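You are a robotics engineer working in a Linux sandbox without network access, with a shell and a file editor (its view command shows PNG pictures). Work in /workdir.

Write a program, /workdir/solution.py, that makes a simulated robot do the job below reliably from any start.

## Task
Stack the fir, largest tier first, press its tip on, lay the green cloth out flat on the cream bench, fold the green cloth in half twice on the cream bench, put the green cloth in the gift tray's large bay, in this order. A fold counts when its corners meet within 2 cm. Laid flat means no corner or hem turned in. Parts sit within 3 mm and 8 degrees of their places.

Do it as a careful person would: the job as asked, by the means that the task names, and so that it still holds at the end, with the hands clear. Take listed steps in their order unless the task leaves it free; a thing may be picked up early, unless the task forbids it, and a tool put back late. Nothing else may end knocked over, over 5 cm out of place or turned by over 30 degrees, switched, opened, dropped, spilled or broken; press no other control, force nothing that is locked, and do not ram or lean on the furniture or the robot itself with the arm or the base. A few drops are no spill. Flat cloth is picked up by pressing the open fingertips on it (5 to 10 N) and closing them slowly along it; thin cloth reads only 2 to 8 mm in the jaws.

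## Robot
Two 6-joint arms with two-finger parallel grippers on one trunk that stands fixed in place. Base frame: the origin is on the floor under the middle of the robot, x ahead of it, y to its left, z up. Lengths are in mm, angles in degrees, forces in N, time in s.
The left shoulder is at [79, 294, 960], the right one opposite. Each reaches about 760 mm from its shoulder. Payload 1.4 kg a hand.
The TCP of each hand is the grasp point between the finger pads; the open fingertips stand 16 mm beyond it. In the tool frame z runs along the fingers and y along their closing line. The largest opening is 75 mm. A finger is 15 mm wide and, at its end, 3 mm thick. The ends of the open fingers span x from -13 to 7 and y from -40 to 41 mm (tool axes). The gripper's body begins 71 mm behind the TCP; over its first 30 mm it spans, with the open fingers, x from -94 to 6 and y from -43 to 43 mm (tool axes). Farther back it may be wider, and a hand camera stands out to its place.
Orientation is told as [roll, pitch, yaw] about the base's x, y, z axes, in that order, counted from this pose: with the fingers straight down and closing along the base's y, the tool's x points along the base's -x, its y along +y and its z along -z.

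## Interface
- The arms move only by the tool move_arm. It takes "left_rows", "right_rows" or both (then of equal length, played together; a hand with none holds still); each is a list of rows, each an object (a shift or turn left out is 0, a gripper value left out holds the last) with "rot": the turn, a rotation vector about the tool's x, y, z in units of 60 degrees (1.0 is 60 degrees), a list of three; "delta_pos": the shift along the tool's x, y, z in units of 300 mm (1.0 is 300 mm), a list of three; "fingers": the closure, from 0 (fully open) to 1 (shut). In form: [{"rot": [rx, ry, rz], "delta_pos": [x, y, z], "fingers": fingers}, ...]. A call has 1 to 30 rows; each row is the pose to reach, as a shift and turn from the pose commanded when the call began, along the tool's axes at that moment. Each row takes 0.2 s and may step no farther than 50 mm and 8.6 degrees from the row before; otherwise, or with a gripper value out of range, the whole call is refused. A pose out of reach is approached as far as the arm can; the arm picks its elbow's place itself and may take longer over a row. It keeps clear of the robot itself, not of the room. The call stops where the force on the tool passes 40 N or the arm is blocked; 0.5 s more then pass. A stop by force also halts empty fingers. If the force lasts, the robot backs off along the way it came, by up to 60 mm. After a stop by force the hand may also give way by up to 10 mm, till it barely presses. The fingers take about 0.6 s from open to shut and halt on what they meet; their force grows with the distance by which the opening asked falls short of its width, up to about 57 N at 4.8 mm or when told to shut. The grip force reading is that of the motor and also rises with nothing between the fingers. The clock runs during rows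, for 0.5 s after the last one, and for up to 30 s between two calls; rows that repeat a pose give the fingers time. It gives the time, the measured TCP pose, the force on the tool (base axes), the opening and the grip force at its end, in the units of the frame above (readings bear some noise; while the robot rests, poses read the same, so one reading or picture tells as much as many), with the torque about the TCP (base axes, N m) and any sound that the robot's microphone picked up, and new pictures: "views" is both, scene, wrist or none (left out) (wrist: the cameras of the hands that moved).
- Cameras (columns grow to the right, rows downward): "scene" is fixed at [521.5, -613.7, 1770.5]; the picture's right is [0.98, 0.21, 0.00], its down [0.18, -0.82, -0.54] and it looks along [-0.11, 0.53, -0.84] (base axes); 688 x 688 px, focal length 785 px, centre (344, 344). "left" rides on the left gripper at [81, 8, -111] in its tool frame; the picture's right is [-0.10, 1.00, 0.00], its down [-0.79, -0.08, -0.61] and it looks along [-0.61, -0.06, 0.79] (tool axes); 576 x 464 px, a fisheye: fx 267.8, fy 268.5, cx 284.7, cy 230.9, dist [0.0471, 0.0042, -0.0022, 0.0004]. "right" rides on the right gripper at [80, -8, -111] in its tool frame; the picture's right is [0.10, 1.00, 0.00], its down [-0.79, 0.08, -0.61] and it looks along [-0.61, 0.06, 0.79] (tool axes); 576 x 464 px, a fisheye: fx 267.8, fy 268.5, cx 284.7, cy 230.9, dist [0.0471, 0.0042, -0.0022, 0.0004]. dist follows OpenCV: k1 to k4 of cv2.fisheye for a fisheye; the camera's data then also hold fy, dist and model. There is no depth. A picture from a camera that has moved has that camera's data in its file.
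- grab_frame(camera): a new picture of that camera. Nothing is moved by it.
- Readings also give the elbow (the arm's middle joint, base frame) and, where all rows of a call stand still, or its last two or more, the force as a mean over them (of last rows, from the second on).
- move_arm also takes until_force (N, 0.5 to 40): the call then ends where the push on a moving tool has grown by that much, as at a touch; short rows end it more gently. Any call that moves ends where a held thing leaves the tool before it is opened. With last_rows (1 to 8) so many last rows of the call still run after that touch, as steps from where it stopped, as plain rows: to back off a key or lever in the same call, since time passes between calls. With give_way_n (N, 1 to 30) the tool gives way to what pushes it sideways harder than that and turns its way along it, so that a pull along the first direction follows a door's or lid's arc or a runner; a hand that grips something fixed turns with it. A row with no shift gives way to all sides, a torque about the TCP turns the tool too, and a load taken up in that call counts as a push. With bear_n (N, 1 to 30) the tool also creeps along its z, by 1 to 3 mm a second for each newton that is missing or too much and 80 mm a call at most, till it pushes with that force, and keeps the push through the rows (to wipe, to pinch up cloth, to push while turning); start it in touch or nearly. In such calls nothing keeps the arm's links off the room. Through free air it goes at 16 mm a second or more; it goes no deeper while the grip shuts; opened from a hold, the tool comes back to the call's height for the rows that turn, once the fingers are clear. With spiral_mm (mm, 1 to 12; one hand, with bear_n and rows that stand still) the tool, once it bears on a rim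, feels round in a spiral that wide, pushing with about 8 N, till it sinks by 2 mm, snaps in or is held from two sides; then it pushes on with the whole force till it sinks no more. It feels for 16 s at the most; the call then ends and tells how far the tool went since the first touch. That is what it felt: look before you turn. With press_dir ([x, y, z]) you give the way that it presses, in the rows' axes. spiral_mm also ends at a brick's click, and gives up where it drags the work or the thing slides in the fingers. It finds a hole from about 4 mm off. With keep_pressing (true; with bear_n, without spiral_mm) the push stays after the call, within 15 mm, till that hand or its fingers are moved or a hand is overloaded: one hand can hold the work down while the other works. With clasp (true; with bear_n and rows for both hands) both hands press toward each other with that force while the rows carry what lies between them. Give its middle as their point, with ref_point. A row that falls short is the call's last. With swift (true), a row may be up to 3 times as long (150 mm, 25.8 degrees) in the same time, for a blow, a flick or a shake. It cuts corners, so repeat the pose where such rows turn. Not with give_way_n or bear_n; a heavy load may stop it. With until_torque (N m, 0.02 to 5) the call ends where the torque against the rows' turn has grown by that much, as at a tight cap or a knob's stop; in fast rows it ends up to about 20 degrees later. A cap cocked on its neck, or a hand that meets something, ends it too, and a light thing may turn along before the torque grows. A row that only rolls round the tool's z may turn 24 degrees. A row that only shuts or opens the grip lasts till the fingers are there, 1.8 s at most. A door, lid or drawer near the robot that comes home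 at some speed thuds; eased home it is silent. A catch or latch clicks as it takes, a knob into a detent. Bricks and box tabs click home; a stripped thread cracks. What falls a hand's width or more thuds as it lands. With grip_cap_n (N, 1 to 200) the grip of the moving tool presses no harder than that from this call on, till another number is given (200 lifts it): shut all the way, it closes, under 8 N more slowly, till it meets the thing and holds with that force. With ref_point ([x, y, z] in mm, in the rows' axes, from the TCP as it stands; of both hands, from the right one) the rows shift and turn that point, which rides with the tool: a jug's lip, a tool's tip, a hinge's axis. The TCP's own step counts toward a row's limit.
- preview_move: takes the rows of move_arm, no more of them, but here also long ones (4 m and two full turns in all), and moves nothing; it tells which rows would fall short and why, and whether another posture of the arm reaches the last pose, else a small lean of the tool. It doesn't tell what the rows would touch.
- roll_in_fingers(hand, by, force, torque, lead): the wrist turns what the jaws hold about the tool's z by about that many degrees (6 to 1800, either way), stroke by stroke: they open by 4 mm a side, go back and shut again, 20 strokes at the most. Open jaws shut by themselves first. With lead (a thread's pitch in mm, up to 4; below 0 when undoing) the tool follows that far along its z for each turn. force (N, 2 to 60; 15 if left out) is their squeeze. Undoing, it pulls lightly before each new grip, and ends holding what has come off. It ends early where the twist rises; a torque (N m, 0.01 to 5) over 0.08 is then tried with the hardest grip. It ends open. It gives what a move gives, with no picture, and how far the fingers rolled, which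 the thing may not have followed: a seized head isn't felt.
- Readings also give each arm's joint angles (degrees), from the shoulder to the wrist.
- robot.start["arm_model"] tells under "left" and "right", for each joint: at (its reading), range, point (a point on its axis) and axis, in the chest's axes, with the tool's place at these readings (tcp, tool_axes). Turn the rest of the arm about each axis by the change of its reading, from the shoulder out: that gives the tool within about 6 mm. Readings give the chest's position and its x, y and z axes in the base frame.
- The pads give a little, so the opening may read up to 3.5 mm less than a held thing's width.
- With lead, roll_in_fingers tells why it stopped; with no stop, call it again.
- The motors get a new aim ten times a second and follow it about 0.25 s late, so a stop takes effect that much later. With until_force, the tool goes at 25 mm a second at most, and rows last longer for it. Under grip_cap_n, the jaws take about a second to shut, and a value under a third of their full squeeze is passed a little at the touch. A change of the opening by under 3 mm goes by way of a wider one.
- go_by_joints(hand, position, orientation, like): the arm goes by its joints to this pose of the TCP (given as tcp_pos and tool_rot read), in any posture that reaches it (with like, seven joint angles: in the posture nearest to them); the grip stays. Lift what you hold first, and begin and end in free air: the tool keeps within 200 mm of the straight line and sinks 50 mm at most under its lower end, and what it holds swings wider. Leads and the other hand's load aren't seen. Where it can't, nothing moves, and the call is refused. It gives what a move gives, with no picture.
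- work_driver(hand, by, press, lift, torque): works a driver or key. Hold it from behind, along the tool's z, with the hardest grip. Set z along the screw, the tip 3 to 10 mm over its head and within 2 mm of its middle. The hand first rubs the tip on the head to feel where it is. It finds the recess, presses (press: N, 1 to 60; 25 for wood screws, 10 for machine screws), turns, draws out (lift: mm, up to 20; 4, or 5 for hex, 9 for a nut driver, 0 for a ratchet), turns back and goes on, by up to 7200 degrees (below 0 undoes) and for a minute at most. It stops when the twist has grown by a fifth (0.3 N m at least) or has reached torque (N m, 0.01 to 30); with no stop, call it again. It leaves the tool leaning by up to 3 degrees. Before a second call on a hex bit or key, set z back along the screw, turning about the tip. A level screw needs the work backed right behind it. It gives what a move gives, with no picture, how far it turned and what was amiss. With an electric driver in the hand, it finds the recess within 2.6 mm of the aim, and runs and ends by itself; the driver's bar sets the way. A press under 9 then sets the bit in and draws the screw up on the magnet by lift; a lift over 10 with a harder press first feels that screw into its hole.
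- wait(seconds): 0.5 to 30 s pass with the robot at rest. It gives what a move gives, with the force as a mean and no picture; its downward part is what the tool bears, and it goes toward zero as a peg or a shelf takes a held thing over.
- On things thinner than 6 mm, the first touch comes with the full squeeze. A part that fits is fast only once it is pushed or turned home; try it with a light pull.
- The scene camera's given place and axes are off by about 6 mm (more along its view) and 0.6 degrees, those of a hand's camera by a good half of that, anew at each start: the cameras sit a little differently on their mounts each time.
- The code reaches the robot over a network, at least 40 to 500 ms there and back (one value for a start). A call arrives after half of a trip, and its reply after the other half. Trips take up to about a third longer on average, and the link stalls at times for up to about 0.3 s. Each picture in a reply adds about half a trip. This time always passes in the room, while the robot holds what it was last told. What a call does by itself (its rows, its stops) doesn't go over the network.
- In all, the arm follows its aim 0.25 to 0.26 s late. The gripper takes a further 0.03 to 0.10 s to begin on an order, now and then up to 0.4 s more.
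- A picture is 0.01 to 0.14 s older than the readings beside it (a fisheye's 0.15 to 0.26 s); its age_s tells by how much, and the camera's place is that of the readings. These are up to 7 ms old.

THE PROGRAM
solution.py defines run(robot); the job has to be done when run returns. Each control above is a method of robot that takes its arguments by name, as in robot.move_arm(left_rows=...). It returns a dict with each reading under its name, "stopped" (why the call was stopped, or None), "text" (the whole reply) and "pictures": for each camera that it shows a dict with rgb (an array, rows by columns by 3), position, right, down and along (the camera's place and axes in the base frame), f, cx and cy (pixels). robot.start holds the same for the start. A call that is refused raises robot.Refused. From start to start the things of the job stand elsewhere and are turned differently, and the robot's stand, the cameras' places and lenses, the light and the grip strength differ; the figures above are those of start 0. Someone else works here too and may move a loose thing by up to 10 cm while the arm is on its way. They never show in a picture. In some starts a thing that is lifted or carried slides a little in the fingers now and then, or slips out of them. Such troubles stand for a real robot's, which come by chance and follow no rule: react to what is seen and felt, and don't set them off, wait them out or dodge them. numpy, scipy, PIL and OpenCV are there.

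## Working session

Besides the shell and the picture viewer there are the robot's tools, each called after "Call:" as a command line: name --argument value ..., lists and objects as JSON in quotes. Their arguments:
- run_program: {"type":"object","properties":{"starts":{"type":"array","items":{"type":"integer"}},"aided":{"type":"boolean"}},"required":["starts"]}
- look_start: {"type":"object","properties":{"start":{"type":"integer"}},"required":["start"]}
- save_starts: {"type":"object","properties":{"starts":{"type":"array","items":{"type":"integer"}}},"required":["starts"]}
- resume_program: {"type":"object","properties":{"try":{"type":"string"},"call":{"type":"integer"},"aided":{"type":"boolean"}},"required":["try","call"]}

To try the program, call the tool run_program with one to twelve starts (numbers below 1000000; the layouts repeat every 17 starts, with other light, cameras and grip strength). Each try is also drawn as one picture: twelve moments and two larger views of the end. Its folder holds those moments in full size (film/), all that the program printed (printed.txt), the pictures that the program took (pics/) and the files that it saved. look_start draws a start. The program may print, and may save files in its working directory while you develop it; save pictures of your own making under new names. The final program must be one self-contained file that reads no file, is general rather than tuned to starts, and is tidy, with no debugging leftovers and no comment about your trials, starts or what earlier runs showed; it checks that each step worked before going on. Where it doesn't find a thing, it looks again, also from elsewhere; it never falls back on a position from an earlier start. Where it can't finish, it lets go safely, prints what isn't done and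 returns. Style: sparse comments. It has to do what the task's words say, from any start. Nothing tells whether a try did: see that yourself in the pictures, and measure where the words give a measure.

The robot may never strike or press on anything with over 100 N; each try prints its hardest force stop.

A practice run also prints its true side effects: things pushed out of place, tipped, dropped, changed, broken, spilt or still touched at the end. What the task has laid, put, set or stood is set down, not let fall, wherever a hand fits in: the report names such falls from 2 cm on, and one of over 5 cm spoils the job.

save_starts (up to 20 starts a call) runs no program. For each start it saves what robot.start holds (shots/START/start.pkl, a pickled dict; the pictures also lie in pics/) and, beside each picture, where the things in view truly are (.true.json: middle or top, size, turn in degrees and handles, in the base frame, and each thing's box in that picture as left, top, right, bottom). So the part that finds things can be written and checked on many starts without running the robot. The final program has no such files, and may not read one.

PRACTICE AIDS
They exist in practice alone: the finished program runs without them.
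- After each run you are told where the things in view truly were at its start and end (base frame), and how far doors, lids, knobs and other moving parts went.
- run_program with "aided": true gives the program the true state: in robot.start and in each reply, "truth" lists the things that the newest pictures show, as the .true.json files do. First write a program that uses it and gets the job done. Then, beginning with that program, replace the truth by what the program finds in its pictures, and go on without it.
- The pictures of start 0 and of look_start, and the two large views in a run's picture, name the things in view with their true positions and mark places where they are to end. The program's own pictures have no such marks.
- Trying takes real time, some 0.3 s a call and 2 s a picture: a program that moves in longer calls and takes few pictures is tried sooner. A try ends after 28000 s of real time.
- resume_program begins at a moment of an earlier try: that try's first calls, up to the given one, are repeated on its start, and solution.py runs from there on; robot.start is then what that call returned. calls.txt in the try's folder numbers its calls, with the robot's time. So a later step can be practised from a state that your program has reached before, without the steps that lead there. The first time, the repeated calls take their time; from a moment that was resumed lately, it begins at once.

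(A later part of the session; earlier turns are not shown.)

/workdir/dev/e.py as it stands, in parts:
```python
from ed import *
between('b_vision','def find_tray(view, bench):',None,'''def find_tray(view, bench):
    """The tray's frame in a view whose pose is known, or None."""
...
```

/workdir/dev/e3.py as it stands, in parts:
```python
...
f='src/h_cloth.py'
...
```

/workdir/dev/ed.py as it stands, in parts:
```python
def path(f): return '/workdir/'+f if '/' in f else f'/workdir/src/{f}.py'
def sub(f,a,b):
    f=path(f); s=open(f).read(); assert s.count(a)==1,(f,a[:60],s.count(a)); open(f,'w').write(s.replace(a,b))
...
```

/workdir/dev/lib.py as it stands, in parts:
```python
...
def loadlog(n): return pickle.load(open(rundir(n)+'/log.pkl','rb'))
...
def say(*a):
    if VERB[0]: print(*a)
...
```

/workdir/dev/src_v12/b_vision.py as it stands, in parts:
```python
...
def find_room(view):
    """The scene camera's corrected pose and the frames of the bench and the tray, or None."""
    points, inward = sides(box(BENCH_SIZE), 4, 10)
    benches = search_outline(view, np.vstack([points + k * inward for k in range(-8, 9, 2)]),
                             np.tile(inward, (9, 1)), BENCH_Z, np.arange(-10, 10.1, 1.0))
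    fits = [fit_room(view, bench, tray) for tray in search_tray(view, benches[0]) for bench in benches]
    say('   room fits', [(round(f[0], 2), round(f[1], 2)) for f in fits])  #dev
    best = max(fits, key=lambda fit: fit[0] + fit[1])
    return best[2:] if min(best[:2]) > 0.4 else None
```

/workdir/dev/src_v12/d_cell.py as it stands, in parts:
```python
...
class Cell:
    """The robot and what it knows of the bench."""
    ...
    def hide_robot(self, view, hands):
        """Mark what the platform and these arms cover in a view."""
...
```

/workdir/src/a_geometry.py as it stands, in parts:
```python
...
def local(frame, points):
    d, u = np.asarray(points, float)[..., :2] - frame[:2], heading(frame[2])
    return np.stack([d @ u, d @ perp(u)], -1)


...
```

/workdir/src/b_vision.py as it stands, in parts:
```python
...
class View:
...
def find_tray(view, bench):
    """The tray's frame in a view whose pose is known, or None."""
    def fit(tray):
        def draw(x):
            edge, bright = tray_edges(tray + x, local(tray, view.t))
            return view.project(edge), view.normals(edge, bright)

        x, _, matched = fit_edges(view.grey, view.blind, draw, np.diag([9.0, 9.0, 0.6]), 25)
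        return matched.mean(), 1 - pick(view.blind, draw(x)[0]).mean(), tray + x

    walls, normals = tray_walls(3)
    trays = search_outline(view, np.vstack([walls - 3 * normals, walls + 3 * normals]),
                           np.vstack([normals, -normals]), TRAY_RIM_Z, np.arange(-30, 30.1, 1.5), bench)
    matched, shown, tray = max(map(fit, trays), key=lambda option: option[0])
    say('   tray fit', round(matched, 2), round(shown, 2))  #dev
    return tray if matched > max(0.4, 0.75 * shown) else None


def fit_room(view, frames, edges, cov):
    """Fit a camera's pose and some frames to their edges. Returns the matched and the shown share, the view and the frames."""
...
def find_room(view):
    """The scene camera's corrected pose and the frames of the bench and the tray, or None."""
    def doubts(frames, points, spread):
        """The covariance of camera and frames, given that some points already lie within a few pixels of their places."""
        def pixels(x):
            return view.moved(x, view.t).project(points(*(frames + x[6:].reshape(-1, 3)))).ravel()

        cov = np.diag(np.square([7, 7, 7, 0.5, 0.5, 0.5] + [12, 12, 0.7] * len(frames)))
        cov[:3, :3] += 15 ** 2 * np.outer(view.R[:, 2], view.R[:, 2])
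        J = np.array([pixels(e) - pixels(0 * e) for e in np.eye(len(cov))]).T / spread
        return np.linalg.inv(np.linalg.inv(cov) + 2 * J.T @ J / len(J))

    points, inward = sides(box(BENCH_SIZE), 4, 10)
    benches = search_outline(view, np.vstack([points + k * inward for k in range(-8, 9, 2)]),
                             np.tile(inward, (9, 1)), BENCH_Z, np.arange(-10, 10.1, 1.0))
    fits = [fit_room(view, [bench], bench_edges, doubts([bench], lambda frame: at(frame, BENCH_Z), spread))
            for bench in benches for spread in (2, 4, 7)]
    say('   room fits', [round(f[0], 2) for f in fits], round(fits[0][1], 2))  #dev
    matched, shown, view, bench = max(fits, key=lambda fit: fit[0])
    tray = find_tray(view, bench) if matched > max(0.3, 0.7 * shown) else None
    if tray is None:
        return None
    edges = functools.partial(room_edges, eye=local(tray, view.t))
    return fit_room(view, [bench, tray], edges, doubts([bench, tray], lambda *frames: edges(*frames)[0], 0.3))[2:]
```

```bash
cd /workdir; cat src/h_cloth.py
```

```text
# --------------------------------------------------------------- the cloth

NEAREST = 214.0  # the least x at which the fingers clear the robot's platform
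OVERHANG = 29.0
NIP_OFF_EDGE = 8.0
NIP_OFF_HEM = 50.0
FOLD_SLACK = 6.0  # a released end creeps on by this much as it straightens
CREASE_BITE = 18.0
CREASE_SLANT = 12.0  # with more, the hand's camera would brush the fir


class Cloth:
    """Flattens the cloth, folds it twice and lays it into the tray."""

    def __init__(self, cell):
        self.cell = cell
        self.size, self.height = CLOTH_SIZE, 1.0
        self.sheet = self.doubted = None

    def note(self, views, expected):
        """Take the cloth's shape from some views. Returns the points of its outline where it is hidden, or None."""
        outline = find_outline(views, self.cell.bench, BENCH_Z + self.height)
        if outline is None:
            return None
        beyond = at(outline + 5 * outward_normals(outline), BENCH_Z + self.height)
        hidden = np.all([view.sample(view.blind, beyond) for view in views], 0)
        self.sheet = Sheet(outline, ~hidden & self.cell.on_bench(outline, 3 + self.height), self.size, expected)
        seen(self, views[-1]); say('hidden', hidden.sum())  #dev
        return outline[hidden]

    def look(self, expected=None):
        """Find the cloth with the scene camera or, once it is thick, from straight above. The hands look at what stays hidden."""
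        cell = self.cell
        points = cell.bench_points() if expected is None else at(
            place(expected, grid(-self.size / 2 - 45, self.size / 2 + 60, 30).reshape(-1, 2)), BENCH_Z)
        views = [cell.peer(expected) if self.height > 5 else cell.overlook(points)]
        hidden = self.note(views, expected)
        for spot in place(cell.bench, [[-50, 250], [-50, 0], [0, -280]]):
            if hidden is not None and len(hidden) < 5 + 5 * self.height:
                return
            views.append(cell.peer(spot if hidden is None else hidden[cdist(hidden, hidden).sum(1).argmin()]))
            say('NOTE peer')  #dev
            hidden = self.note(views, expected)
        if hidden is None:
            raise Failed('the cloth was not found')

    def still_there(self, view):
        """Whether a hand's view has the cloth where it was. A doubt that a fresh look did not bear out is dropped."""
        middle = self.sheet.frame[:2]
        there = self.sheet.shows_in(view) or self.doubted is not None and norm(middle - self.doubted) < 6
        self.doubted = None if there else middle
        return there

    def has_room(self, frame, size, margin):
        """Whether a flat sheet would lie on the bench, clear of the tray."""
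        hems = place(frame, sides(box(size), 40, 0)[0])
        return (self.cell.on_bench(hems, margin).all()
                and (np.abs(local(self.cell.tray, hems)) - TRAY_SIZE / 2).max(1).min() > margin + 18)

    def places(self, ideal, middle, size):
        """A few frames near an ideal one from which a sheet, its middle so far along, has room."""
        shifts = np.array([[x, y, yaw] for x in range(-40, 101, 10) for y in range(-120, 201, 20) for yaw in (-12, 0, 12)], float)
        found = []
        for frame in ideal + shifts[np.argsort(norm(shifts * [1, 0.5, 3]))]:
            if all(norm((frame - other) * [1, 0.6, 2.5]) > 28 for other in found) and self.has_room(ahead(frame, middle), size, 20):
                found.append(frame)
        return found[:10]

    def flatten(self):
        self.cell.note_tray(self.cell.overlook(self.cell.bench_points()))
        self.look()
        before = np.inf
        for attempt in range(10):
            depth, normal = self.sheet.flap()
            lack = self.size - self.sheet.measured
            if depth < 14 + 2 * np.clip(attempt - 2, 0, 4):
                if lack.max() < 12:
                    return
                # A whole hem is turned in. Of the two that it may be, the farther one was not draped last.
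                normal = heading(wrap(self.sheet.frame[2] + 90 * lack.argmax(), 180))
            if attempt < 9:
                step('d')  #dev
                self.drape(normal, shake=depth > max(0.6 * before, 40) and normal[0] < -0.6)
            before = depth
        raise Failed('the cloth does not lie flat')

    def drape(self, normal, shake):
        """Let one side hang over the near edge, held by two fingers, so that it falls open, and draw it up again."""
        cell = self.cell
        edge = cell.bench[0] - BENCH_SIZE[0] / 2
        yaw = wrap(bearing(-normal))
        yaw -= np.clip(yaw, -12, 12)
        for attempt, offset in enumerate((0, 0, -30, 30, 0, -60)):
            frame, size, corners = self.sheet.facing(yaw)
            spots, yaw = self.sheet.spots(24, 5), frame[2]
            pins = spots[cdist(corners[1:3], spots).argmin(1)]
            hold = np.array([*pins.mean(0), yaw + wrap(bearing(pins[1] - pins[0]) - 90 - yaw)])
            front, side = local(frame, hold)
            spread = np.clip(size[1] + 2 - norm(corners[2] - corners[1]), 0, 16) * unit(pins - hold[:2]) / 2
            ways = None
            for y in (125, 150, 100, 175, 70) if abs(hold[2]) < 20 + 3 * attempt else ():
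                frames = stages(hold, np.array([max(edge + 22, NEAREST), y + side, 0.0]),
                                np.array([max(edge + 20, 255) + size[0] / 2 + front, y + side, hold[2] - yaw]))
                ways = finger_ways(cell, carried(pins, frames) + np.linspace(0, spread, len(frames), axis=1))
                say('drape', hold, y, spread[0], bool(ways))  #dev
                if ways:
                    break
            if not ways:
                yaw += self.shift(hold, np.array([edge - local(hold, self.sheet.outline)[:, 0].min() + 5, 125 + offset + side, 0.0]))
            elif self.tow(ways, frames, 10, frames[:, 0].argmin(), shake):
                return
        raise Failed('the hands cannot take hold of the cloth')

    def shift(self, frame, goal):
        """Slide the cloth under a finger or two, so that a frame on it comes nearer to a goal. Returns the turn made."""
        cell, sheet = self.cell, self.sheet
        mass, ring = sheet.spots(0, 30), sheet.outline - 28 * outward_normals(sheet.outline)
        spots = sheet.spots(22, 8)
        spots = spots[np.unique(cdist(np.vstack([sheet.corners, ring[::35]]), spots).argmin(1))]
        start = np.array([*mass.mean(0), frame[2]])
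        end = np.array([*place(goal, local(frame, start)), goal[2]])
        most = np.clip(end[2] - start[2], -95, 95)
        for count, share, swing in ((2, most / (end[2] - start[2] + 1e-9) if abs(most) > 10 else 1, most), (2, 1, most / 2), (1, 1, 0)):
            frames = stages(start, start + [*share * (end - start)[:2], swing])
            tracks = [track for track in carried(spots, frames) if cell.on_bench(track, 15).all() and track[:, 0].min() > NEAREST]
            moved = carried(mass, frames)
            options = sorted((option for option in itertools.combinations(tracks, count) if count == 1 or norm(option[0][0] - option[1][0]) > 130),
                             key=lambda option: strain(moved, option))
            for option in options[:40]:
                ways = finger_ways(cell, option)
                if ways:
                    say('shift', frames[0], frames[-1], [local(sheet.frame, t[0]) for t in option], 'strain', round(strain(moved, option)), round(strain(moved, options[0])))  #dev
                    return swing * self.tow(ways, frames, 7)
        raise Failed('the cloth is out of reach')

    def tow(self, ways, frames, force, halt=0, shake=False):
        """Move the cloth through some frames under the shut fingers, and look at it. Tells whether it was there."""
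        expected = self.sheet.frame
        there = self.approach({hand: (*way[0], 0) for hand, way in ways.items()})
        if there:
            reached = frames[self.slide(ways, force, halt, shake)]
            self.leave(ways)
            expected = np.array([*place(reached, local(frames[0], expected)), expected[2] + reached[2] - frames[0][2]])
        self.look(expected)
        return there

    def slide(self, ways, force, halt, shake):
        """Bear on the cloth along some ways, with a halt or a shake at one pose. Returns the index of the pose reached."""
        aims = self.cell.press({hand: way[0] for hand, way in ways.items()}, force)
        offsets = {hand: aims[hand][0] - way[0][0] for hand, way in ways.items()}
        last = min(map(len, ways.values())) - 1
        for k, end in itertools.pairwise([*range(0, halt, 3), *range(halt, last, 3), last]):
            if shake and k == halt:
                say('NOTE shake')  #dev
                self.cell.drive({hand: [(hand.aim[0] + [x, 0, 0], hand.aim[1], 0) for x in [70, 70, 0, 0] * 3 + [0] * 4]
                                 for hand in ways}, swift=True)
            legs = {hand: way[k:end + 1] for hand, way in ways.items()}
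            if not self.proceed({hand: [hand.pushing(p + offsets[hand], R, force, unit(p - q)) for (q, _), (p, R) in zip(leg, leg[1:])]
                                 for hand, leg in legs.items()}, step=15, rest=2):
                return k + 1
            lags = {hand: leg[-1][0] - hand.pose[0] for hand, leg in legs.items()}
            say('   lags', list(lags.values()))  #dev
            for hand, lag in lags.items():
                # Too much push does no harm, too little loses the cloth. A finger that has lost it drags on the bench.
                lack = 0.35 * (force - hand.force[2]) + 0.3 * (lag[2] + offsets[hand][2])
                level = offsets[hand] + 0.5 * (lag - np.mean(list(lags.values()), 0) * (len(lags) - 1))
                offsets[hand] = at(np.clip(level, -12, 12), offsets[hand][2] - np.clip(lack, -0.3 if hand.force[2] < force + 10 else -1.5, 2.5))
                if norm(lag) > 24:
                    offsets[hand] = HOVER * UP
        return -1

    def fold_hanging(self):
        """Lift the cloth by the line of the crease, so that the halves hang together, and lay it on its side."""
        for force in (9, 10, 11, 12, 13):
            frame, (length, width), corners = self.sheet.facing(0)
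            folded, ends = np.array([length / 2, width]), corners.reshape(2, 2, 2).mean(1)
            start = np.array([*ends.mean(0), bearing(ends[1] - ends[0]) - 90])
            goals = self.places(np.array([360, frame[1], 0]), length / 4 - 10, folded)
            plan = length < width and plan_hoist(self.cell, along(*ends[::-1], 999, 22), start, goals, length / 2 - 15)
            if not plan:
                goal = self.places(np.array([420, 0, 0]), 0, sorted(self.size))[0]
                self.shift(frame, goal + [0, 0, np.copysign(90, frame[2]) * (length > width)])
            elif not self.pinch(plan[0], force):
                self.look(self.sheet.frame)
                if self.sheet.flap()[0] > 25:
                    self.flatten()
            else:
                crease = self.carry(*plan[1])
                self.size, self.height = folded, 3.0
                self.look(ahead([*crease, 0], length / 4 - 10))
                self.check_fold()
                return
        raise Failed('the hands cannot take hold of the cloth')

    def check_fold(self):
        """Layers that are askew or fall short show as an outline of the wrong size or with a corner missing."""
        say('NOTE', 'chk%+d%+d,%d' % (*(self.sheet.measured - self.size), self.sheet.flap()[0]))  #dev
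        if np.abs(self.sheet.measured - self.size).max() > 28 or self.sheet.flap()[0] > 40:
            raise Failed('the corners of the fold do not meet')
        self.size = self.sheet.size = self.sheet.measured

    def off_edge(self, point):
        """How far a point is beyond the bench's left edge."""
        return local(self.cell.bench, point)[1] - BENCH_SIZE[1] / 2

    def edge_grip(self, spot, yaw):
        """Position, slope and slant for the left hand where a line from a spot crosses the left edge, or None."""
        cell = self.cell
        p = at(spot + (self.off_edge(spot) - NIP_OFF_EDGE) * heading(yaw), BENCH_Z + 1)
        for slope, slant in itertools.product((20, 26, 32), (45, 52, 38)):
            R = bite(-90, slope, slant)
            balls = hand_balls(p, R, 60)
            if (all(slack('left', *cell.left.as_read(q, R)) > 3 and cell.clearance(cell.left, q, R, 60, alone=True) > 3
                    for q in (p, p + 30 * UP, at(p - 55 * R[:, 2], p[2])))
                    and block_gap(balls[norm(balls[:, :3] - p) > 45], (cell.bench, BENCH_SIZE, 0, BENCH_Z)) > 2):
                return p, slope, slant
        return None

    def push(self, finger, goal):
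        """Slide and turn the cloth under one finger, from one frame to another."""
        frames = stages(finger, (finger + 3 * goal) / 4, goal)
        ways = finger_ways(self.cell, [frames[:, :2]], frames[:, 2] - finger[2])
        say('push', finger, goal, bool(ways))  #dev
        if not ways:
            raise Failed('the cloth is out of reach')
        return self.tow(ways, frames, 5)

    def clamp(self, hand, tip, R, least):
        """Bring the upper finger down on the lower one, which stays at a point. Tells whether flat layers are held."""
        self.proceed({hand: [jaw_pose(tip, R, gap) for gap in np.linspace(hand.gap, 0, int(hand.gap / 5) + 1)[1:]]}, rest=3)
        say('PINCH', [hand.width]); wrist(self.cell, hand, 'in')  #dev
        return least < hand.width < 6

    def nip(self, p, R):
        """Scoop up what hangs over the edge with the left hand's lower finger, and clamp it."""
        cell, hand = self.cell, self.cell.left

        def way(*places):
            return [jaw_pose(p - at(out * unit(R[:2, 2]), -rise), R, 60) for out, rise in places]

        cell.travel(hand, *way((45, 40))[0], views='wrist')
        view = cell.glance(hand)
        stash(cell, 'edge', view)  #dev
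        if not self.still_there(view):
            return False
        cell.follow({hand: way((62, 0), (55, -33), (3, -33))}, step=14, rest=1)
        cell.follow({hand: way((4, -20), (10, -9), (10, 1), (0, 1))}, step=7, rest=1)
        wrist(cell, hand, 'in')  #dev
        if self.clamp(hand, p + 2 * UP, R, 1.5):
            return True
        cell.follow({hand: way((0, 1), (3, -33), (55, -33), (55, 50))}, step=7)
        return False

    def take_end(self):
        """Slide the strip's left end out over the bench's edge and take both its layers."""
        for attempt in range(12):
            frame, _, corners = self.sheet.facing(-90)
            hem, across = unit(corners[3] - corners[2]), -NIP_OFF_HEM * perp(heading(frame[2]))
            if self.off_edge(corners[3]) < -5 or not attempt:
                length = norm(corners[3] - corners[2])
            spot = corners[2] + length * hem + across
            grip, short = self.edge_grip(spot, frame[2]), OVERHANG - self.off_edge(spot)
            say('edge', spot, frame, length, round(short), grip)  #dev
            if abs(frame[2] + 90) > 10 or not grip:
                self.shift(frame, np.array([440, min(frame[1], 150), -90]))
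            elif abs(short) > 3 + attempt / 4:
                # A long tow straightens the strip, so it is measured again before its end goes out of sight.
                finger = ahead(frame, max(OVERHANG, OVERHANG - short) + 22 - length / 2)
                self.push(finger, finger + [0, short - OVERHANG - 14 if short > 75 else short + np.sign(short), 0])
            elif self.nip(grip[0], bite(-90, *grip[1:])):
                return *grip, local(frame, grip[0]) - local(frame, spot) - [0, NIP_OFF_HEM]
            else:
                self.look(self.sheet.frame)
        raise Failed('the cloth cannot be taken at the edge')

    def fold_over(self):
        """Take the strip's left end and lay it on its right end."""
        hand = self.cell.left
        p, slope, slant, (inward, aside) = self.take_end()
        frame, size, corners = self.sheet.facing(-90)
        yaw = frame[2]
        q = at(place([*corners[2], yaw], [-inward - FOLD_SLACK, aside - 2]), p[2])
        forward, span = unit(q - p), norm(q - p)
        say('grip', inward, aside, q)  #dev
        knots = [(p + 0.13 * span * forward + 0.15 * span * UP, slope + 20), ((p + q) / 2 + 0.42 * span * UP, 90)]
        knots += [(q + a * forward + b * UP, angle) for a, b, angle in ((-27, 75, 130), (-5, 45, 140), (0, 14, 145))]
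        way = [(spot, bite(yaw, angle, slant - 90 - yaw)) for spot, angle in knots]
        self.proceed({hand: way}, step=10, rest=2)
        q, R = way[-1]
        wrist(self.cell, hand, 'down')  #dev
        self.let_go(hand, [(q + a * forward + b * UP, R) for a, b in ((0, 4), (20, 6), (42, 10), (50, 70))], 16)
        self.size, self.height = size * [0.5, 1] - [5, 0], 9.0
        self.look(ahead([*corners[1:3].mean(0), yaw], -self.size[0] / 2))
        self.check_fold()

    def let_go(self, hand, way, gap):
        """Open the jaws a little and draw them out from under the cloth."""
        self.proceed({hand: [(*pose, gap) for pose in tilted_way(hand, way)]}, step=10)

    def swing_round(self, frame, goals):
        """Draw the packet round to one of some goals under a finger, set where the bench's friction does not twist it."""
        mass, spots = self.sheet.spots(0, 15), self.sheet.spots(26, 8)
        crushing = np.maximum(45 - self.size[0] / 2 - local(frame, spots)[:, 0], 0)
        options = []
        for goal in goals:
            frames = arc(frame, goal)
            drag = unit(carried(mass, frames[:2])[:, 1] - mass)
            torque = np.abs(dot(mass - spots[:, None], perp(drag)).mean(1))
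            cost = torque + crushing - 0.2 * (spots - mass.mean(0)) @ unit(drag.mean(0)) + 0.1 * norm(goal - goals.mean(0))
            options.append((cost.min(), spots[cost.argmin()], frames))
        for cost, spot, frames in sorted(options, key=lambda option: option[0]):
            ways = finger_ways(self.cell, [carried(spot, frames)], frames[:, 2] - frame[2])
            if ways:
                say('swing', frame, frames[-1], local(frame, spot), round(cost), [h.side for h in ways])  #dev
                return (frames[-1, 2] - frame[2]) * self.tow(ways, frames, 5)
        raise Failed('the cloth is out of reach')

    @staticmethod
    def crease_way(nose, slope):
        return [jaw_pose(at(ahead(nose, s), BENCH_Z + 3), bite(nose[2], slope, CREASE_SLANT, 90), 45) for s in (-16, CREASE_BITE)]

    def take_crease(self, nose, slope):
        """Slide the right hand's lower finger under the bulge of the second crease, and clamp it."""
        cell, hand = self.cell, self.cell.right
        first, last = self.crease_way(nose, slope)
        if not self.approach({hand: first}):
            return False
        offset = (cell.press({hand: first[:2]}, 2)[hand][0] - first[0]) * UP
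        self.proceed({hand: [(p + offset, R) for p, R, _ in (first, first, last)]}, step=3, rest=2)
        if self.clamp(hand, at(ahead(nose, CREASE_BITE), BENCH_Z + 5) + offset, last[1], 1.8 if slope < 40 else 1.1):
            return True
        cell.follow({hand: [last, first, (first[0] + HOVER * UP, first[1])]}, step=7)
        return False

    def haul(self, nose, slope, bay):
        """Draw the packet low over the rim, so that it never hangs, and let go of it on the bay's floor."""
        hand = self.cell.right
        start, aside = local(bay, hand.pose[0])
        rim, end = BAY_SIZE / 2, CREASE_BITE - self.size[0] / 2 - 5
        way = []
        for s in np.linspace(start, end, 21)[1:]:
            share = np.interp(s, [rim, start], [0, 1])
            z = np.interp(s, [end, end + 40, rim - 50, rim + 30, start - 30, start], [19, 39, 52, 52, 22, 5])
            way.append((at(place(bay, [s, share ** 2 * (aside + 12) - 12]), BENCH_Z + z),
                        bite(bay[2] + share * (nose[2] - bay[2]), np.interp(s, [end, end + 60, start - 80, start], [66, 60, 60, slope]), CREASE_SLANT, 90)))
        way = tilted_way(hand, way)
        self.proceed({hand: way}, step=12, rest=2)
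        self.let_go(hand, [(at(ahead(bay, end - back), BENCH_Z + z), way[-1][1]) for back, z in ((0, 22), (13, 39), (25, 63), (30, 100))], 24)

    def pack(self):
        """Turn the packet's second crease toward the tray, take it there and draw it into the large bay."""
        cell = self.cell
        bay, yaw, slope = np.array([*place(cell.tray, BAY_CENTRE), cell.tray[2] + 90]), -90.0, 32.0
        yaw, slope = VAR.get('pack', (yaw, slope))  #dev
        for _ in range(10):
            say('NOTE', 'bay%d' % np.abs(local(bay, self.sheet.outline)).max())  #dev
            if np.abs(local(bay, self.sheet.outline)).max() < BAY_SIZE / 2 + 7:
                return self.check_fold()
            frame, _, corners = self.sheet.facing(yaw)
            nose, yaw = np.array([*corners[[0, 3]].mean(0), frame[2]]), frame[2]
            distance, aside = local(bay, nose)
            say('nose', nose, distance, aside)  #dev
            if distance < 30:
                self.push(ahead(nose, 45), ahead(bay, 40 - self.size[0] / 2))
            elif not (abs(yaw - bay[2]) < 20 and distance > 190 and abs(aside) < 70
                      and all(cell.right.reaches(*pose[:2]) and cell.clearance(cell.right, *pose, alone=True) > 8 for pose in self.crease_way(nose, slope))):
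                halfway = abs(yaw - bay[2]) > 110
                spots = place(bay, grid([350, -50], [451, 31], 20).reshape(-1, 2) + [60 * halfway, 0])
                yaw += self.swing_round(frame, at(spots, bay[2] + halfway * (yaw - bay[2]) / 2))
            elif self.take_crease(nose, slope):
                self.haul(nose, slope, bay)
                self.look(bay)
            else:
                # Steeper jaws reach farther over the bulge.
                slope = min(slope + 12, 66)
                self.look(self.sheet.frame)
        raise Failed('the cloth is not in the bay')

    def approach(self, poses):
        """Bring the hands over some poses (position, rotation, gap). Tells whether they see the cloth where it was."""
        cell = self.cell
        cell.make_way(cell.other(next(iter(poses))))
        for hand, (p, R, gap) in poses.items():
            cell.warm_up(hand)
            if not cell.travel(hand, p + HOVER * UP, R, gap, views='wrist'):
                return False
            view = cell.glance(hand)
            stash(cell, 'hover', view, outline=self.sheet.outline, gripper=np.packbits(view.gripper))  #dev
            if not self.still_there(view):
                return False
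        return True

    def leave(self, hands):
        self.cell.follow({hand: tilted_way(hand, [(at(hand.pose[0], BENCH_Z + z), hand.pose[1]) for z in (5, 20, 35, 50)])[1:]
                          for hand in hands}, step=16)

    def pinch(self, poses, force):
        """Gather a ridge of cloth in each hand."""
        if not self.approach({hand: (*pose, PINCH_GAP) for hand, pose in poses.items()}):
            return False
        aims = self.cell.press(poses, force)
        # Unless both fingertips bear alike, one drags the cloth along and the ridge forms off the middle.
        for _ in range(5):
            torques = {hand: hand.torque @ R[:, 0] for hand, (_, R) in aims.items()}
            say('   torques', np.array(list(torques.values())) * 100)  #dev
            if max(map(abs, torques.values())) < 0.08:
                break
            aims = {hand: (p, R @ turn([2.5 * torques[hand], 0, 0])) for hand, (p, R) in aims.items()}
            self.cell.follow({hand: [hand.pushing(*pose, force)] for hand, pose in aims.items()}, rest=2)
        self.proceed({hand: [(*hand.pushing(*pose, force), gap) for gap in np.linspace(PINCH_GAP, 0, 9)[1:]]
                      for hand, pose in aims.items()}, rest=1)
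        say('PINCH', [hand.width for hand in poses])  #dev
        if all(hand.width > HELD_WIDTH for hand in poses):
            return True
        self.proceed({hand: [(p + 5 * UP, R), (p + 5 * UP, R, 25)] for hand, (p, R) in poses.items()}, rest=1)
        self.leave(poses)
        return False

    def proceed(self, ways, **options):
        """Follow some ways, going on after a stop or two. Tells whether the hands got to their ends."""
        for _ in range(3):
            if self.cell.follow(ways, **options):
                return True
            done = np.argmin(np.sum([[norm(p - hand.pose[0]) + sum(abs(g - hand.width) for g in gap) for p, _, *gap in way]
                                     for hand, way in ways.items()], 0))
            ways = {hand: way[min(done + 1, len(way) - 1):] for hand, way in ways.items()}
        return False

    def carry(self, up, down, away):
        """Hoist the pinched cloth, lay it down and let go. Returns where its crease lies."""
        self.proceed(up, step=24, rest=2)
        self.proceed(down, step=16, rest=1)
        ends = {hand: way[-1] for hand, way in down.items()}
        self.proceed({hand: [(p + (2 + 8 * abs(R[2, 1])) * UP, R, 16)] for hand, (p, R) in ends.items()}, rest=2)
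        self.proceed(away, step=10)
        return np.mean([p[:2] for p, _ in ends.values()], 0)
```

```bash
cd /workdir; cat dev/t_room.py dev/t21.py dev/lib.py dev/state.py dev/x13.py dev/build.sh
```

```text
# perception on saved starts: room, foot, parts, cloth
from lib import *
from multiprocessing import Pool
def one(s):
    d,t=load(s)
    class Rb: start=d
    cell=Cell(Rb); v=cell.hide_robot(cell.camera,cell.hands); r=find_room(v)
    if not r: return s,'NO ROOM',None
    cell.camera,cell.bench,cell.tray=r; v=r[0]; tg=np.array([*t['gift tray']['centre'][:2],0]); W=lambda p:place(cell.tray,local(tg,p))
    eb=norm(W(t['cream bench']['top'])-cell.bench[:2]); et=norm(cell.tray[:2]-tg[:2]); f=find_foot(v,cell.tray); ef=99 if f is None else norm(f-W(t['fir tree foot']['centre']))
    cell.post=f; fir=Fir(cell); fir.note_parts(v,fir.loose); bad=[]; ep=0
    for p in fir.loose:
        o=t.get('fir tip' if p is TIP else p.name.replace(' tier',' fir tier'))
        if o is None: continue
        c=W(o['centre'])
        if p not in cell.parts:
            if not v.sample(v.blind,at(c+30*heading(np.arange(0,360,45)),748)).any(): bad.append('miss '+p.name)
        elif norm(cell.parts[p]-c)>10: bad.append('WRONG '+p.name)
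        else: ep=max(ep,norm(cell.parts[p]-c))
    o=find_outline([v],cell.bench,741); A=0 if o is None else area(o)/np.prod(CLOTH_SIZE)
    if o is not None and not v.sample(v.blind,at(o+8*outward_normals(o),741)).any() and abs(A-.64)>.035: bad.append(f'cloth {A:.2f}')
    if eb>7 or et>45 or ef>6: bad.append(f'bench {eb:.0f} tray {et:.0f} foot {ef:.0f}')
    return s,' '.join(bad),(eb,et,min(ef,9),ep,A)
if __name__=='__main__':
    S=[int(a) for a in sys.argv[1:]] or sorted(int(p.split('/')[-1]) for p in glob.glob('/workdir/shots/*'))
    R=Pool(2).map(one,S)
    for s,b,_ in R:
        if b: print(s,b)
    print(len(R),np.round(np.percentile([r[2] for r in R if r[2]],[50,95],axis=0),2).tolist())
from lib import *
VERB[0]=1
ims=[]
for s in sys.argv[1:]:
    if ':' in s:
        log=loadlog(s); k=next(i for i,l in enumerate(log) if l[0]=='grab_frame'); d={**log[k-1][2],'pictures':log[k][2]['pictures']}
    else: d,t=load(s)
    class Rb: start=d
    cell=Cell(Rb); v=cell.hide_robot(cell.camera,cell.hands)
    t0=time.time();r=find_room(v)
    print(s, None if r is None else (r[1],local(r[1],r[2]),round(r[2][2]-r[1][2],2)), round(time.time()-t0,1))
    im=show(v,([r[0].project(room_edges(r[1],r[2],local(r[2],v.t))[0])] if r else []),scale=1); im[v.blind,2]+=40; ims.append(cv2.resize(im,(460,460)))
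sheet(ims,4)
import glob,pickle,json,sys,time
for _f in sorted(glob.glob('/workdir/src/[a-y]_*.py')): exec(compile(open(_f).read(),_f,'exec'))
np.set_printoptions(precision=1, suppress=True, linewidth=200)
def load(s):
    d=pickle.load(open(f'/workdir/shots/{s}/start.pkl','rb'))
    t={o['name']:o for o in json.load(open(f'/workdir/shots/{s}/pics/000_scene.true.json'))['things']}
    return d,t
def rundir(n): n=str(n).split(':'); return glob.glob(f'/workdir/runs/{int(n[0]):03d}_*'+(f'start{n[1]}' if n[1:] else ''))[0]
def loadlog(n): return pickle.load(open(rundir(n)+'/log.pkl','rb'))
def show(view,pts=(),scale=2,crop=None,gamma=1):
    im=cv2.resize((255*(view.rgb[...,::-1]/255)**gamma).astype(np.uint8),None,fx=scale,fy=scale,interpolation=cv2.INTER_CUBIC)
    for k,P in enumerate(pts):
        P=np.atleast_2d(P)
        for q in (view.project(P) if P.shape[-1]==3 else P): cv2.circle(im,tuple(np.int32((q+0.5)*scale)),1,[(0,0,255),(255,0,255),(0,255,255),(255,255,0)][k%4],-1)
    if crop is not None: x0,y0,x1,y1=[int(scale*int(c)) for c in crop]; im=im[y0:y1,x0:x1]
    return im
def sheet(ims,cols,name='a'):
    H=max(i.shape[0] for i in ims); W=max(i.shape[1] for i in ims)
    ims=[cv2.copyMakeBorder(i,0,H-i.shape[0],0,W-i.shape[1],0) for i in ims]
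    while len(ims)%cols: ims.append(0*ims[0])
    cv2.imwrite(f'/workdir/dev/{name}.jpg',np.vstack([np.hstack(ims[i:i+cols]) for i in range(0,len(ims),cols)]))
def trueview(s,pic=None):
    d,t=load(s); v=View(pic or d['pictures']['scene']); b=np.array([*t['cream bench']['top'][:2],0]); g=np.array([*t['gift tray']['centre'][:2],0])
    P,B=room_edges(b,g,local(g,v.t))
    def draw(x): w=v.moved(x,v.t); return w.project(P),w.normals(P,B)
    x,_,m=fit_edges(v.grey,v.blind,draw,np.diag(np.square([10,10,10,.5,.5,.5])),25)
    return v.moved(x,v.t)
VERB=[0]
def say(*a):
    if VERB[0]: print(*a)
def stash(*a,**k): pass
def step(*a): say(*a)
def trace(*a): pass
def loadstash(n): return pickle.load(open(rundir(n)+'/stash.pkl','rb'))
def stview(log,st,cam=None):
    pics=log[st['call']][2]['pictures']; cam=cam or ('scene' if st.get('hand') is None else min((c for c in pics if c!='scene'),key=lambda c:norm(np.array(pics[c]['position'])-st['t'])))
    v=View(pics[cam]).posed(st['t'],st['R']); v.hand=st.get('hand'); v.blind=np.unpackbits(st['blind'])[:v.blind.size].reshape(v.blind.shape)>0
    return v

# state.py SRC RUN:START:CALL ... -> dev/blob.py with the program's state at these calls (replayed offline)
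import sys,glob,pickle,base64,zlib,numpy as np
src=sys.argv[1]; G={'__name__':'x'}
for f in sorted(glob.glob(src+'/[a-z]_*.py')): exec(compile(open(f).read(),f,'exec'),G)
exec(open(glob.glob(src+'/xlib.py')[0] if glob.glob(src+'/xlib.py') else '/workdir/dev/xlib.py').read(),G)
for n in 'say stash step trace'.split(): G[n]=lambda *a,**k:None
G['seen']=lambda *a,**k:None
class Stop(BaseException): pass
class Fake:
    class Refused(Exception): pass
    def __init__(s,log,n): s.log,s.n,s.k,s.start,s.truth=log,n,0,log[0][2],{}
    def __getattr__(s,name):
        def call(**kw):
            if s.k>=s.n: raise Stop
            if name=='go_by_joints' and s.log[s.k+1][0]!=name: raise s.Refused
            s.k+=1; assert s.log[s.k][0]==name,(s.k,name,s.log[s.k][0])
            r=s.log[s.k][2]; return {**r,'pictures':dict(r['pictures'])}
        return call
try: B={}; exec(open('/workdir/dev/blob.py').read().split('\ndef ')[0],B); out=B['STATES']
except FileNotFoundError: out={}
for a in sys.argv[2:]:
    r,st,n=map(int,a.split(':')); log=pickle.load(open(f'/workdir/runs/{r:03d}_start{st}/log.pkl','rb'))
    try: G['run'](Fake(log,n))
    except Stop as e:
        tb=e.__traceback__; L={}
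        while tb: L[tb.tb_frame.f_code.co_name]=dict(tb.tb_frame.f_locals); tb=tb.tb_next
    cell,cloth=L['run']['cell'],L['run']['cloth']
    plain=lambda d:{k:v for k,v in d.items() if isinstance(v,(int,float,np.ndarray,np.number,tuple,str)) and k not in('hands',)}
    S=dict(name=a,cell=plain(cell.__dict__),cam=(cell.camera.t,cell.camera.R),hands=[h.__dict__ for h in cell.hands],cloth=plain(cloth.__dict__),sheet=cloth.sheet and {k:v for k,v in cloth.sheet.__dict__.items() if k!='flaps'},L={k:plain(v) for k,v in L.items() if k not in('<module>','call','drive','follow')})
    out[a]=S; print(a,list(L),{k:list(v) for k,v in S['L'].items()})
open('/workdir/dev/blob.py','w').write(f'''import pickle,base64,zlib
STATES=pickle.loads(zlib.decompress(base64.b64decode({base64.b64encode(zlib.compress(pickle.dumps(out)))!r})))
def restore(robot):
    cell = Cell(robot); cloth = Cloth(cell)
    S = min(STATES.values(), key=lambda S: sum(norm(h['reading'][0] - g.reading[0]) for h, g in zip(S['hands'], cell.hands)))
    cell.__dict__.update(S['cell']); cell.camera = cell.camera.posed(*S['cam']); cloth.__dict__.update(S['cloth']); cell.reply = {{'pictures': {{}}}}
    for h, g in zip(S['hands'], cell.hands): g.__dict__.update(h)
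    if S['sheet']: cloth.sheet = Sheet.__new__(Sheet); cloth.sheet.__dict__.update(S['sheet'])
    for h in cell.hands: h.aim, h.adrift, h.gap = h.reading, True, h.width
    say('RESTORED', S['name'])
    return cell, cloth, S['L']
''')
def experiment(robot):
    cell, cloth, L = restore(robot); step('p')
    VAR.update(pack=(90., 44))
    for h in cell.hands: h.aim, h.adrift, h.gap = h.reading, True, h.width
    cloth.pack()
#!/bin/bash
cd /workdir
if [ "$1" = final ]; then cat src/[a-z]_*.py | grep -v '#dev$' > solution.py
else cat src/[a-z]_*.py "$@" dev/devtail.py > solution.py; fi
python3 -m py_compile solution.py && wc -l solution.py; date
```

```bash
cd /workdir/dev; cat ed.py; cat > /tmp/t.py <<'E'
import sys; sys.path.insert(0,'/workdir/dev')
from ed import *
sub('b_vision',"""    say('   room fits', [round(f[0], 2) for f in fits], round(fits[0][1], 2))  #dev
    matched, shown, view, bench = max(fits, key=lambda fit: fit[0])
    tray = find_tray(view, bench) if matched > max(0.3, 0.7 * shown) else None
    if tray is None:
        return None
    edges = functools.partial(room_edges, eye=local(tray, view.t))
    return fit_room(view, [bench, tray], edges, doubts([bench, tray], lambda *frames: edges(*frames)[0], 0.3))[2:]
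""","""    say('   room fits', [(round(f[0], 2), round(f[1], 2)) for f in fits])  #dev
    for matched, shown, view, bench in sorted(fits, key=lambda fit: fit[1] - 2 * fit[0])[:4]:
        tray = find_tray(view, bench) if matched > max(0.25, 0.7 * shown) else None
        if tray is not None:
            edges = functools.partial(room_edges, eye=local(tray, view.t))
            return fit_room(view, [bench, tray], edges, doubts([bench, tray], lambda *frames: edges(*frames)[0], 0.3))[2:]
    return None
""")
E
python3 /tmp/t.py; python3 t21.py 41:73 2044 2074 46:85 41:70 2>&1 | sed 's/np.float64//g'
```

```text
def path(f): return '/workdir/'+f if '/' in f else f'/workdir/src/{f}.py'
def sub(f,a,b):
    f=path(f); s=open(f).read(); assert s.count(a)==1,(f,a[:60],s.count(a)); open(f,'w').write(s.replace(a,b))
def between(f,a,b,new):
    f=path(f); s=open(f).read(); assert s.count(a)==1,(f,a,s.count(a)); i=s.index(a); j=s.index(b,i) if b else len(s); open(f,'w').write(s[:i]+new+s[j:])
Traceback (most recent call last):
  File "/workdir/dev/t21.py", line 6, in <module>
    log=loadlog(s); k=next(i for i,l in enumerate(log) if l[0]=='grab_frame'); d={**log[k-1][2],'pictures':log[k][2]['pictures']}
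  File "/workdir/dev/lib.py", line 9, in loadlog
    def loadlog(n): return pickle.load(open(rundir(n)+'/log.pkl','rb'))
                                            ~~~~~~^^^
  File "/workdir/dev/lib.py", line 8, in rundir
    def rundir(n): n=str(n).split(':'); return glob.glob(f'/workdir/runs/{int(n[0]):03d}_*'+(f'start{n[1]}' if n[1:] else ''))[0]
                                               ~~~~~~~~~~~~~~~~~~~~~~~~~~~~~~~~~~~~~~~~~~~~~~~~~~~~~~~~~~~~~~~~~~~~~~~~~~~~~~~^^^
IndexError: list index out of range
```

```bash
cd /workdir/dev; ls ../runs | grep -E 'start(73|70|85)$'; ls ../shots | tr '\n' ' '; df -h /workdir | tail -1; python3 t21.py 73 2044 2074 46:85 70 2>&1 | sed 's/np.float64//g'
```

```text
015_start73
016_start73
017_start73
022_start73
041_start70
046_start85
0 1 10 107 11 12 124 13 14 141 15 158 16 175 192 2 2001 2002 2003 2004 2005 2006 2007 2008 2009 2010 2011 2012 2013 2014 2015 2016 2017 2018 2019 2020 2021 2022 2023 2024 2025 2026 2027 2028 2029 2030 2031 2032 2033 2034 2035 2036 2037 2038 2039 2040 2041 2042 2043 2044 2045 2046 2047 2048 2049 2050 2051 2052 2053 2054 2055 2056 2057 2058 2059 2060 2061 2062 2063 2064 2065 2066 2067 2068 2069 2070 2071 2072 2073 2074 2075 2076 2077 2078 2079 22 3 39 4 5 56 6 7 70 73 8 9 90 /dev/vda        252G   18G   65G  22% /
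   room fits [((0.32), (0.32)), ((0.32), (0.32)), ((0.32), (0.32)), ((0.28), (0.37)), ((0.28), (0.37)), ((0.28), (0.37)), ((0.24), (0.38)), ((0.24), (0.38)), ((0.24), (0.38)), ((0.19), (0.48)), ((0.18), (0.48)), ((0.33), (0.49))]
   tray fit 0.99 1.0
73 (array([460.1, -92.7,  -0.2]), array([ -75.2, -295.2]), (0.05)) 3.3
   room fits [((0.71), (0.78)), ((0.71), (0.78)), ((0.71), (0.78)), ((0.49), (0.74)), ((0.52), (0.75)), ((0.71), (0.78)), ((0.48), (0.62)), ((0.48), (0.62)), ((0.48), (0.62)), ((0.71), (0.78)), ((0.71), (0.78)), ((0.68), (0.77))]
   tray fit 0.43 0.47
2044 (array([462.4, -18.5,   0.4]), array([ -77.6, -320.9]), (0.05)) 2.9
   room fits [((0.84), (0.87)), ((0.84), (0.87)), ((0.84), (0.87)), ((0.28), (0.85)), ((0.84), (0.87)), ((0.84), (0.87)), ((0.6), (0.83)), ((0.6), (0.83)), ((0.6), (0.83)), ((0.55), (0.79)), ((0.55), (0.78)), ((0.55), (0.78))]
   tray fit 0.36 0.36
   tray fit 0.36 0.36
   tray fit 0.36 0.36
   tray fit 0.36 0.36
2074 None 9.3
   room fits [((0.88), (1.0)), ((0.99), (1.0)), ((0.99), (1.0)), ((0.7), (1.0)), ((0.7), (1.0)), ((1.0), (1.0)), ((0.6), (1.0)), ((0.6), (1.0)), ((0.58), (1.0)), ((0.65), (1.0)), ((0.64), (1.0)), ((0.79), (1.0))]
   tray fit 1.0 1.0
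46:85 (array([508.2,  68.4,  -0.1]), array([ -73.8, -293.5]), (-0.13)) 2.7
   room fits [((0.97), (0.97)), ((0.97), (0.97)), ((0.97), (0.97)), ((0.97), (0.97)), ((0.97), (0.97)), ((0.97), (0.97)), ((0.36), (0.88)), ((0.97), (0.97)), ((0.97), (0.97)), ((0.33), (0.66)), ((0.54), (0.68)), ((0.54), (0.68))]
   tray fit 1.0 1.0
70 (array([552. , -37.8,  -0.4]), array([ -74.5, -293.1]), (-0.12)) 3.4
```

```bash
cd /workdir/dev; python3 - <<'E'
from ed import *
sub('b_vision',"matched > max(0.4, 0.75 * shown)","matched > max(0.5, 0.75 * shown)")
E
cat > t25.py <<'E'
from lib import *
from multiprocessing import Pool
def one(s):
    try: log=loadlog(s)
    except Exception as e: return s,'nolog'
    k=next(i for i,l in enumerate(log) if l[0]=='grab_frame'); d={**log[k-1][2],'pictures':log[k][2]['pictures']}
    class Rb: start=d
    cell=Cell(Rb); v=cell.hide_robot(cell.camera,cell.hands)
    out=[]; globals_=find_room.__globals__; globals_['say']=lambda *a: out.append(a)
    r=find_room(v)
    return s, None if r is None else np.round(local(r[1],r[2])+[75,295]).astype(int).tolist(), [float(x) for x in out[-1][1:]]
S=[p.split('/')[-1].replace('_start',':') for r in (30,32,34,37,41,46) for p in sorted(glob.glob(f'/workdir/runs/{r:03d}_*'))]
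for r in Pool(2).map(one,S): print(*r,end=' | ')
E
python3 t25.py
```

```text
030:17 [1, 1] [1.0, 1.0] | 030:18 [-4, 1] [0.84, 1.0] | 030:19 [0, 0] [1.0, 1.0] | 030:20 [0, 0] [0.99, 1.0] | 030:21 [-4, 1] [0.84, 1.0] | 030:22 [2, -1] [0.75, 0.75] | 030:23 [0, 0] [0.82, 0.84] | 030:24 [0, 0] [1.0, 1.0] | 030:25 [-5, 1] [0.83, 1.0] | 030:27 [-4, 1] [0.84, 1.0] | 030:30 [0, 0] [1.0, 1.0] | 030:32 [1, 0] [1.0, 1.0] | 032:23 [0, 0] [0.82, 0.84] | 032:26 [0, 0] [1.0, 1.0] | 032:28 [0, 0] [0.99, 1.0] | 032:29 [0, 0] [1.0, 1.0] | 032:31 [0, 0] [1.0, 1.0] | 032:32 [1, 0] [1.0, 1.0] | 032:33 [-5, 1] [0.83, 1.0] | 032:34 [0, 0] [1.0, 1.0] | 032:35 [1, 0] [0.99, 1.0] | 032:36 [2, 1] [1.0, 1.0] | 032:37 [0, 0] [1.0, 1.0] | 032:38 [0, 0] [1.0, 1.0] | 034:23 [0, 0] [0.82, 0.84] | 034:28 [0, 0] [0.99, 1.0] | 034:32 [1, 0] [1.0, 1.0] | 034:40 [-5, 1] [0.83, 1.0] | 034:41 [1, 1] [1.0, 1.0] | 034:42 [2, 12] [0.91, 1.0] | 034:43 [0, 0] [1.0, 1.0] | 034:44 [-4, 1] [0.83, 1.0] | 034:45 [0, 0] [1.0, 1.0] | 034:46 [0, 0] [1.0, 1.0] | 034:47 [-4, 1] [0.85, 1.0] | 034:48 [0, 0] [1.0, 1.0] | 037:53 [0, 0] [1.0, 1.0] | 037:54 [0, 0] [1.0, 1.0] | 037:55 [-5, 1] [0.82, 1.0] | 037:57 [0, 0] [0.99, 1.0] | 037:58 [2, 0] [1.0, 1.0] | 037:59 [-4, 0] [0.83, 1.0] | 037:60 [0, 0] [1.0, 1.0] | 037:61 [-5, 1] [0.82, 1.0] | 037:62 [0, 0] [1.0, 1.0] | 037:63 [0, 0] [1.0, 1.0] | 037:64 [-4, 1] [0.87, 1.0] | 037:65 [0, 0] [0.99, 1.0] | 041:58 [2, 0] [1.0, 1.0] | 041:66 [1, 1] [1.0, 1.0] | 041:67 [-5, 1] [0.82, 1.0] | 041:68 [2, 0] [1.0, 1.0] | 041:69 [-4, 1] [0.83, 1.0] | 041:70 [1, 1] [1.0, 1.0] | 041:71 [1, 0] [0.99, 1.0] | 041:72 [0, 0] [0.86, 0.87] | 041:74 [-1, 0] [0.98, 0.98] | 041:76 [-5, 1] [0.83, 1.0] | 041:77 [0, 0] [0.99, 1.0] | 041:78 [1, 0] [0.99, 1.0] | 046:79 [0, 0] [1.0, 1.0] | 046:80 [0, 0] [1.0,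 1.0] | 046:81 [-5, 1] [0.84, 1.0] | 046:82 [0, 0] [0.99, 1.0] | 046:83 [0, 0] [0.99, 1.0] | 046:84 [0, 0] [1.0, 1.0] | 046:85 [1, 1] [1.0, 1.0] | 046:86 [-5, 1] [0.83, 1.0] | 046:87 [0, 0] [1.0, 1.0] | 046:88 [0, 0] [0.95, 0.96] | 046:89 [-5, 0] [0.84, 1.0] | 046:91 [1, 0] [0.99, 1.0] | 
```

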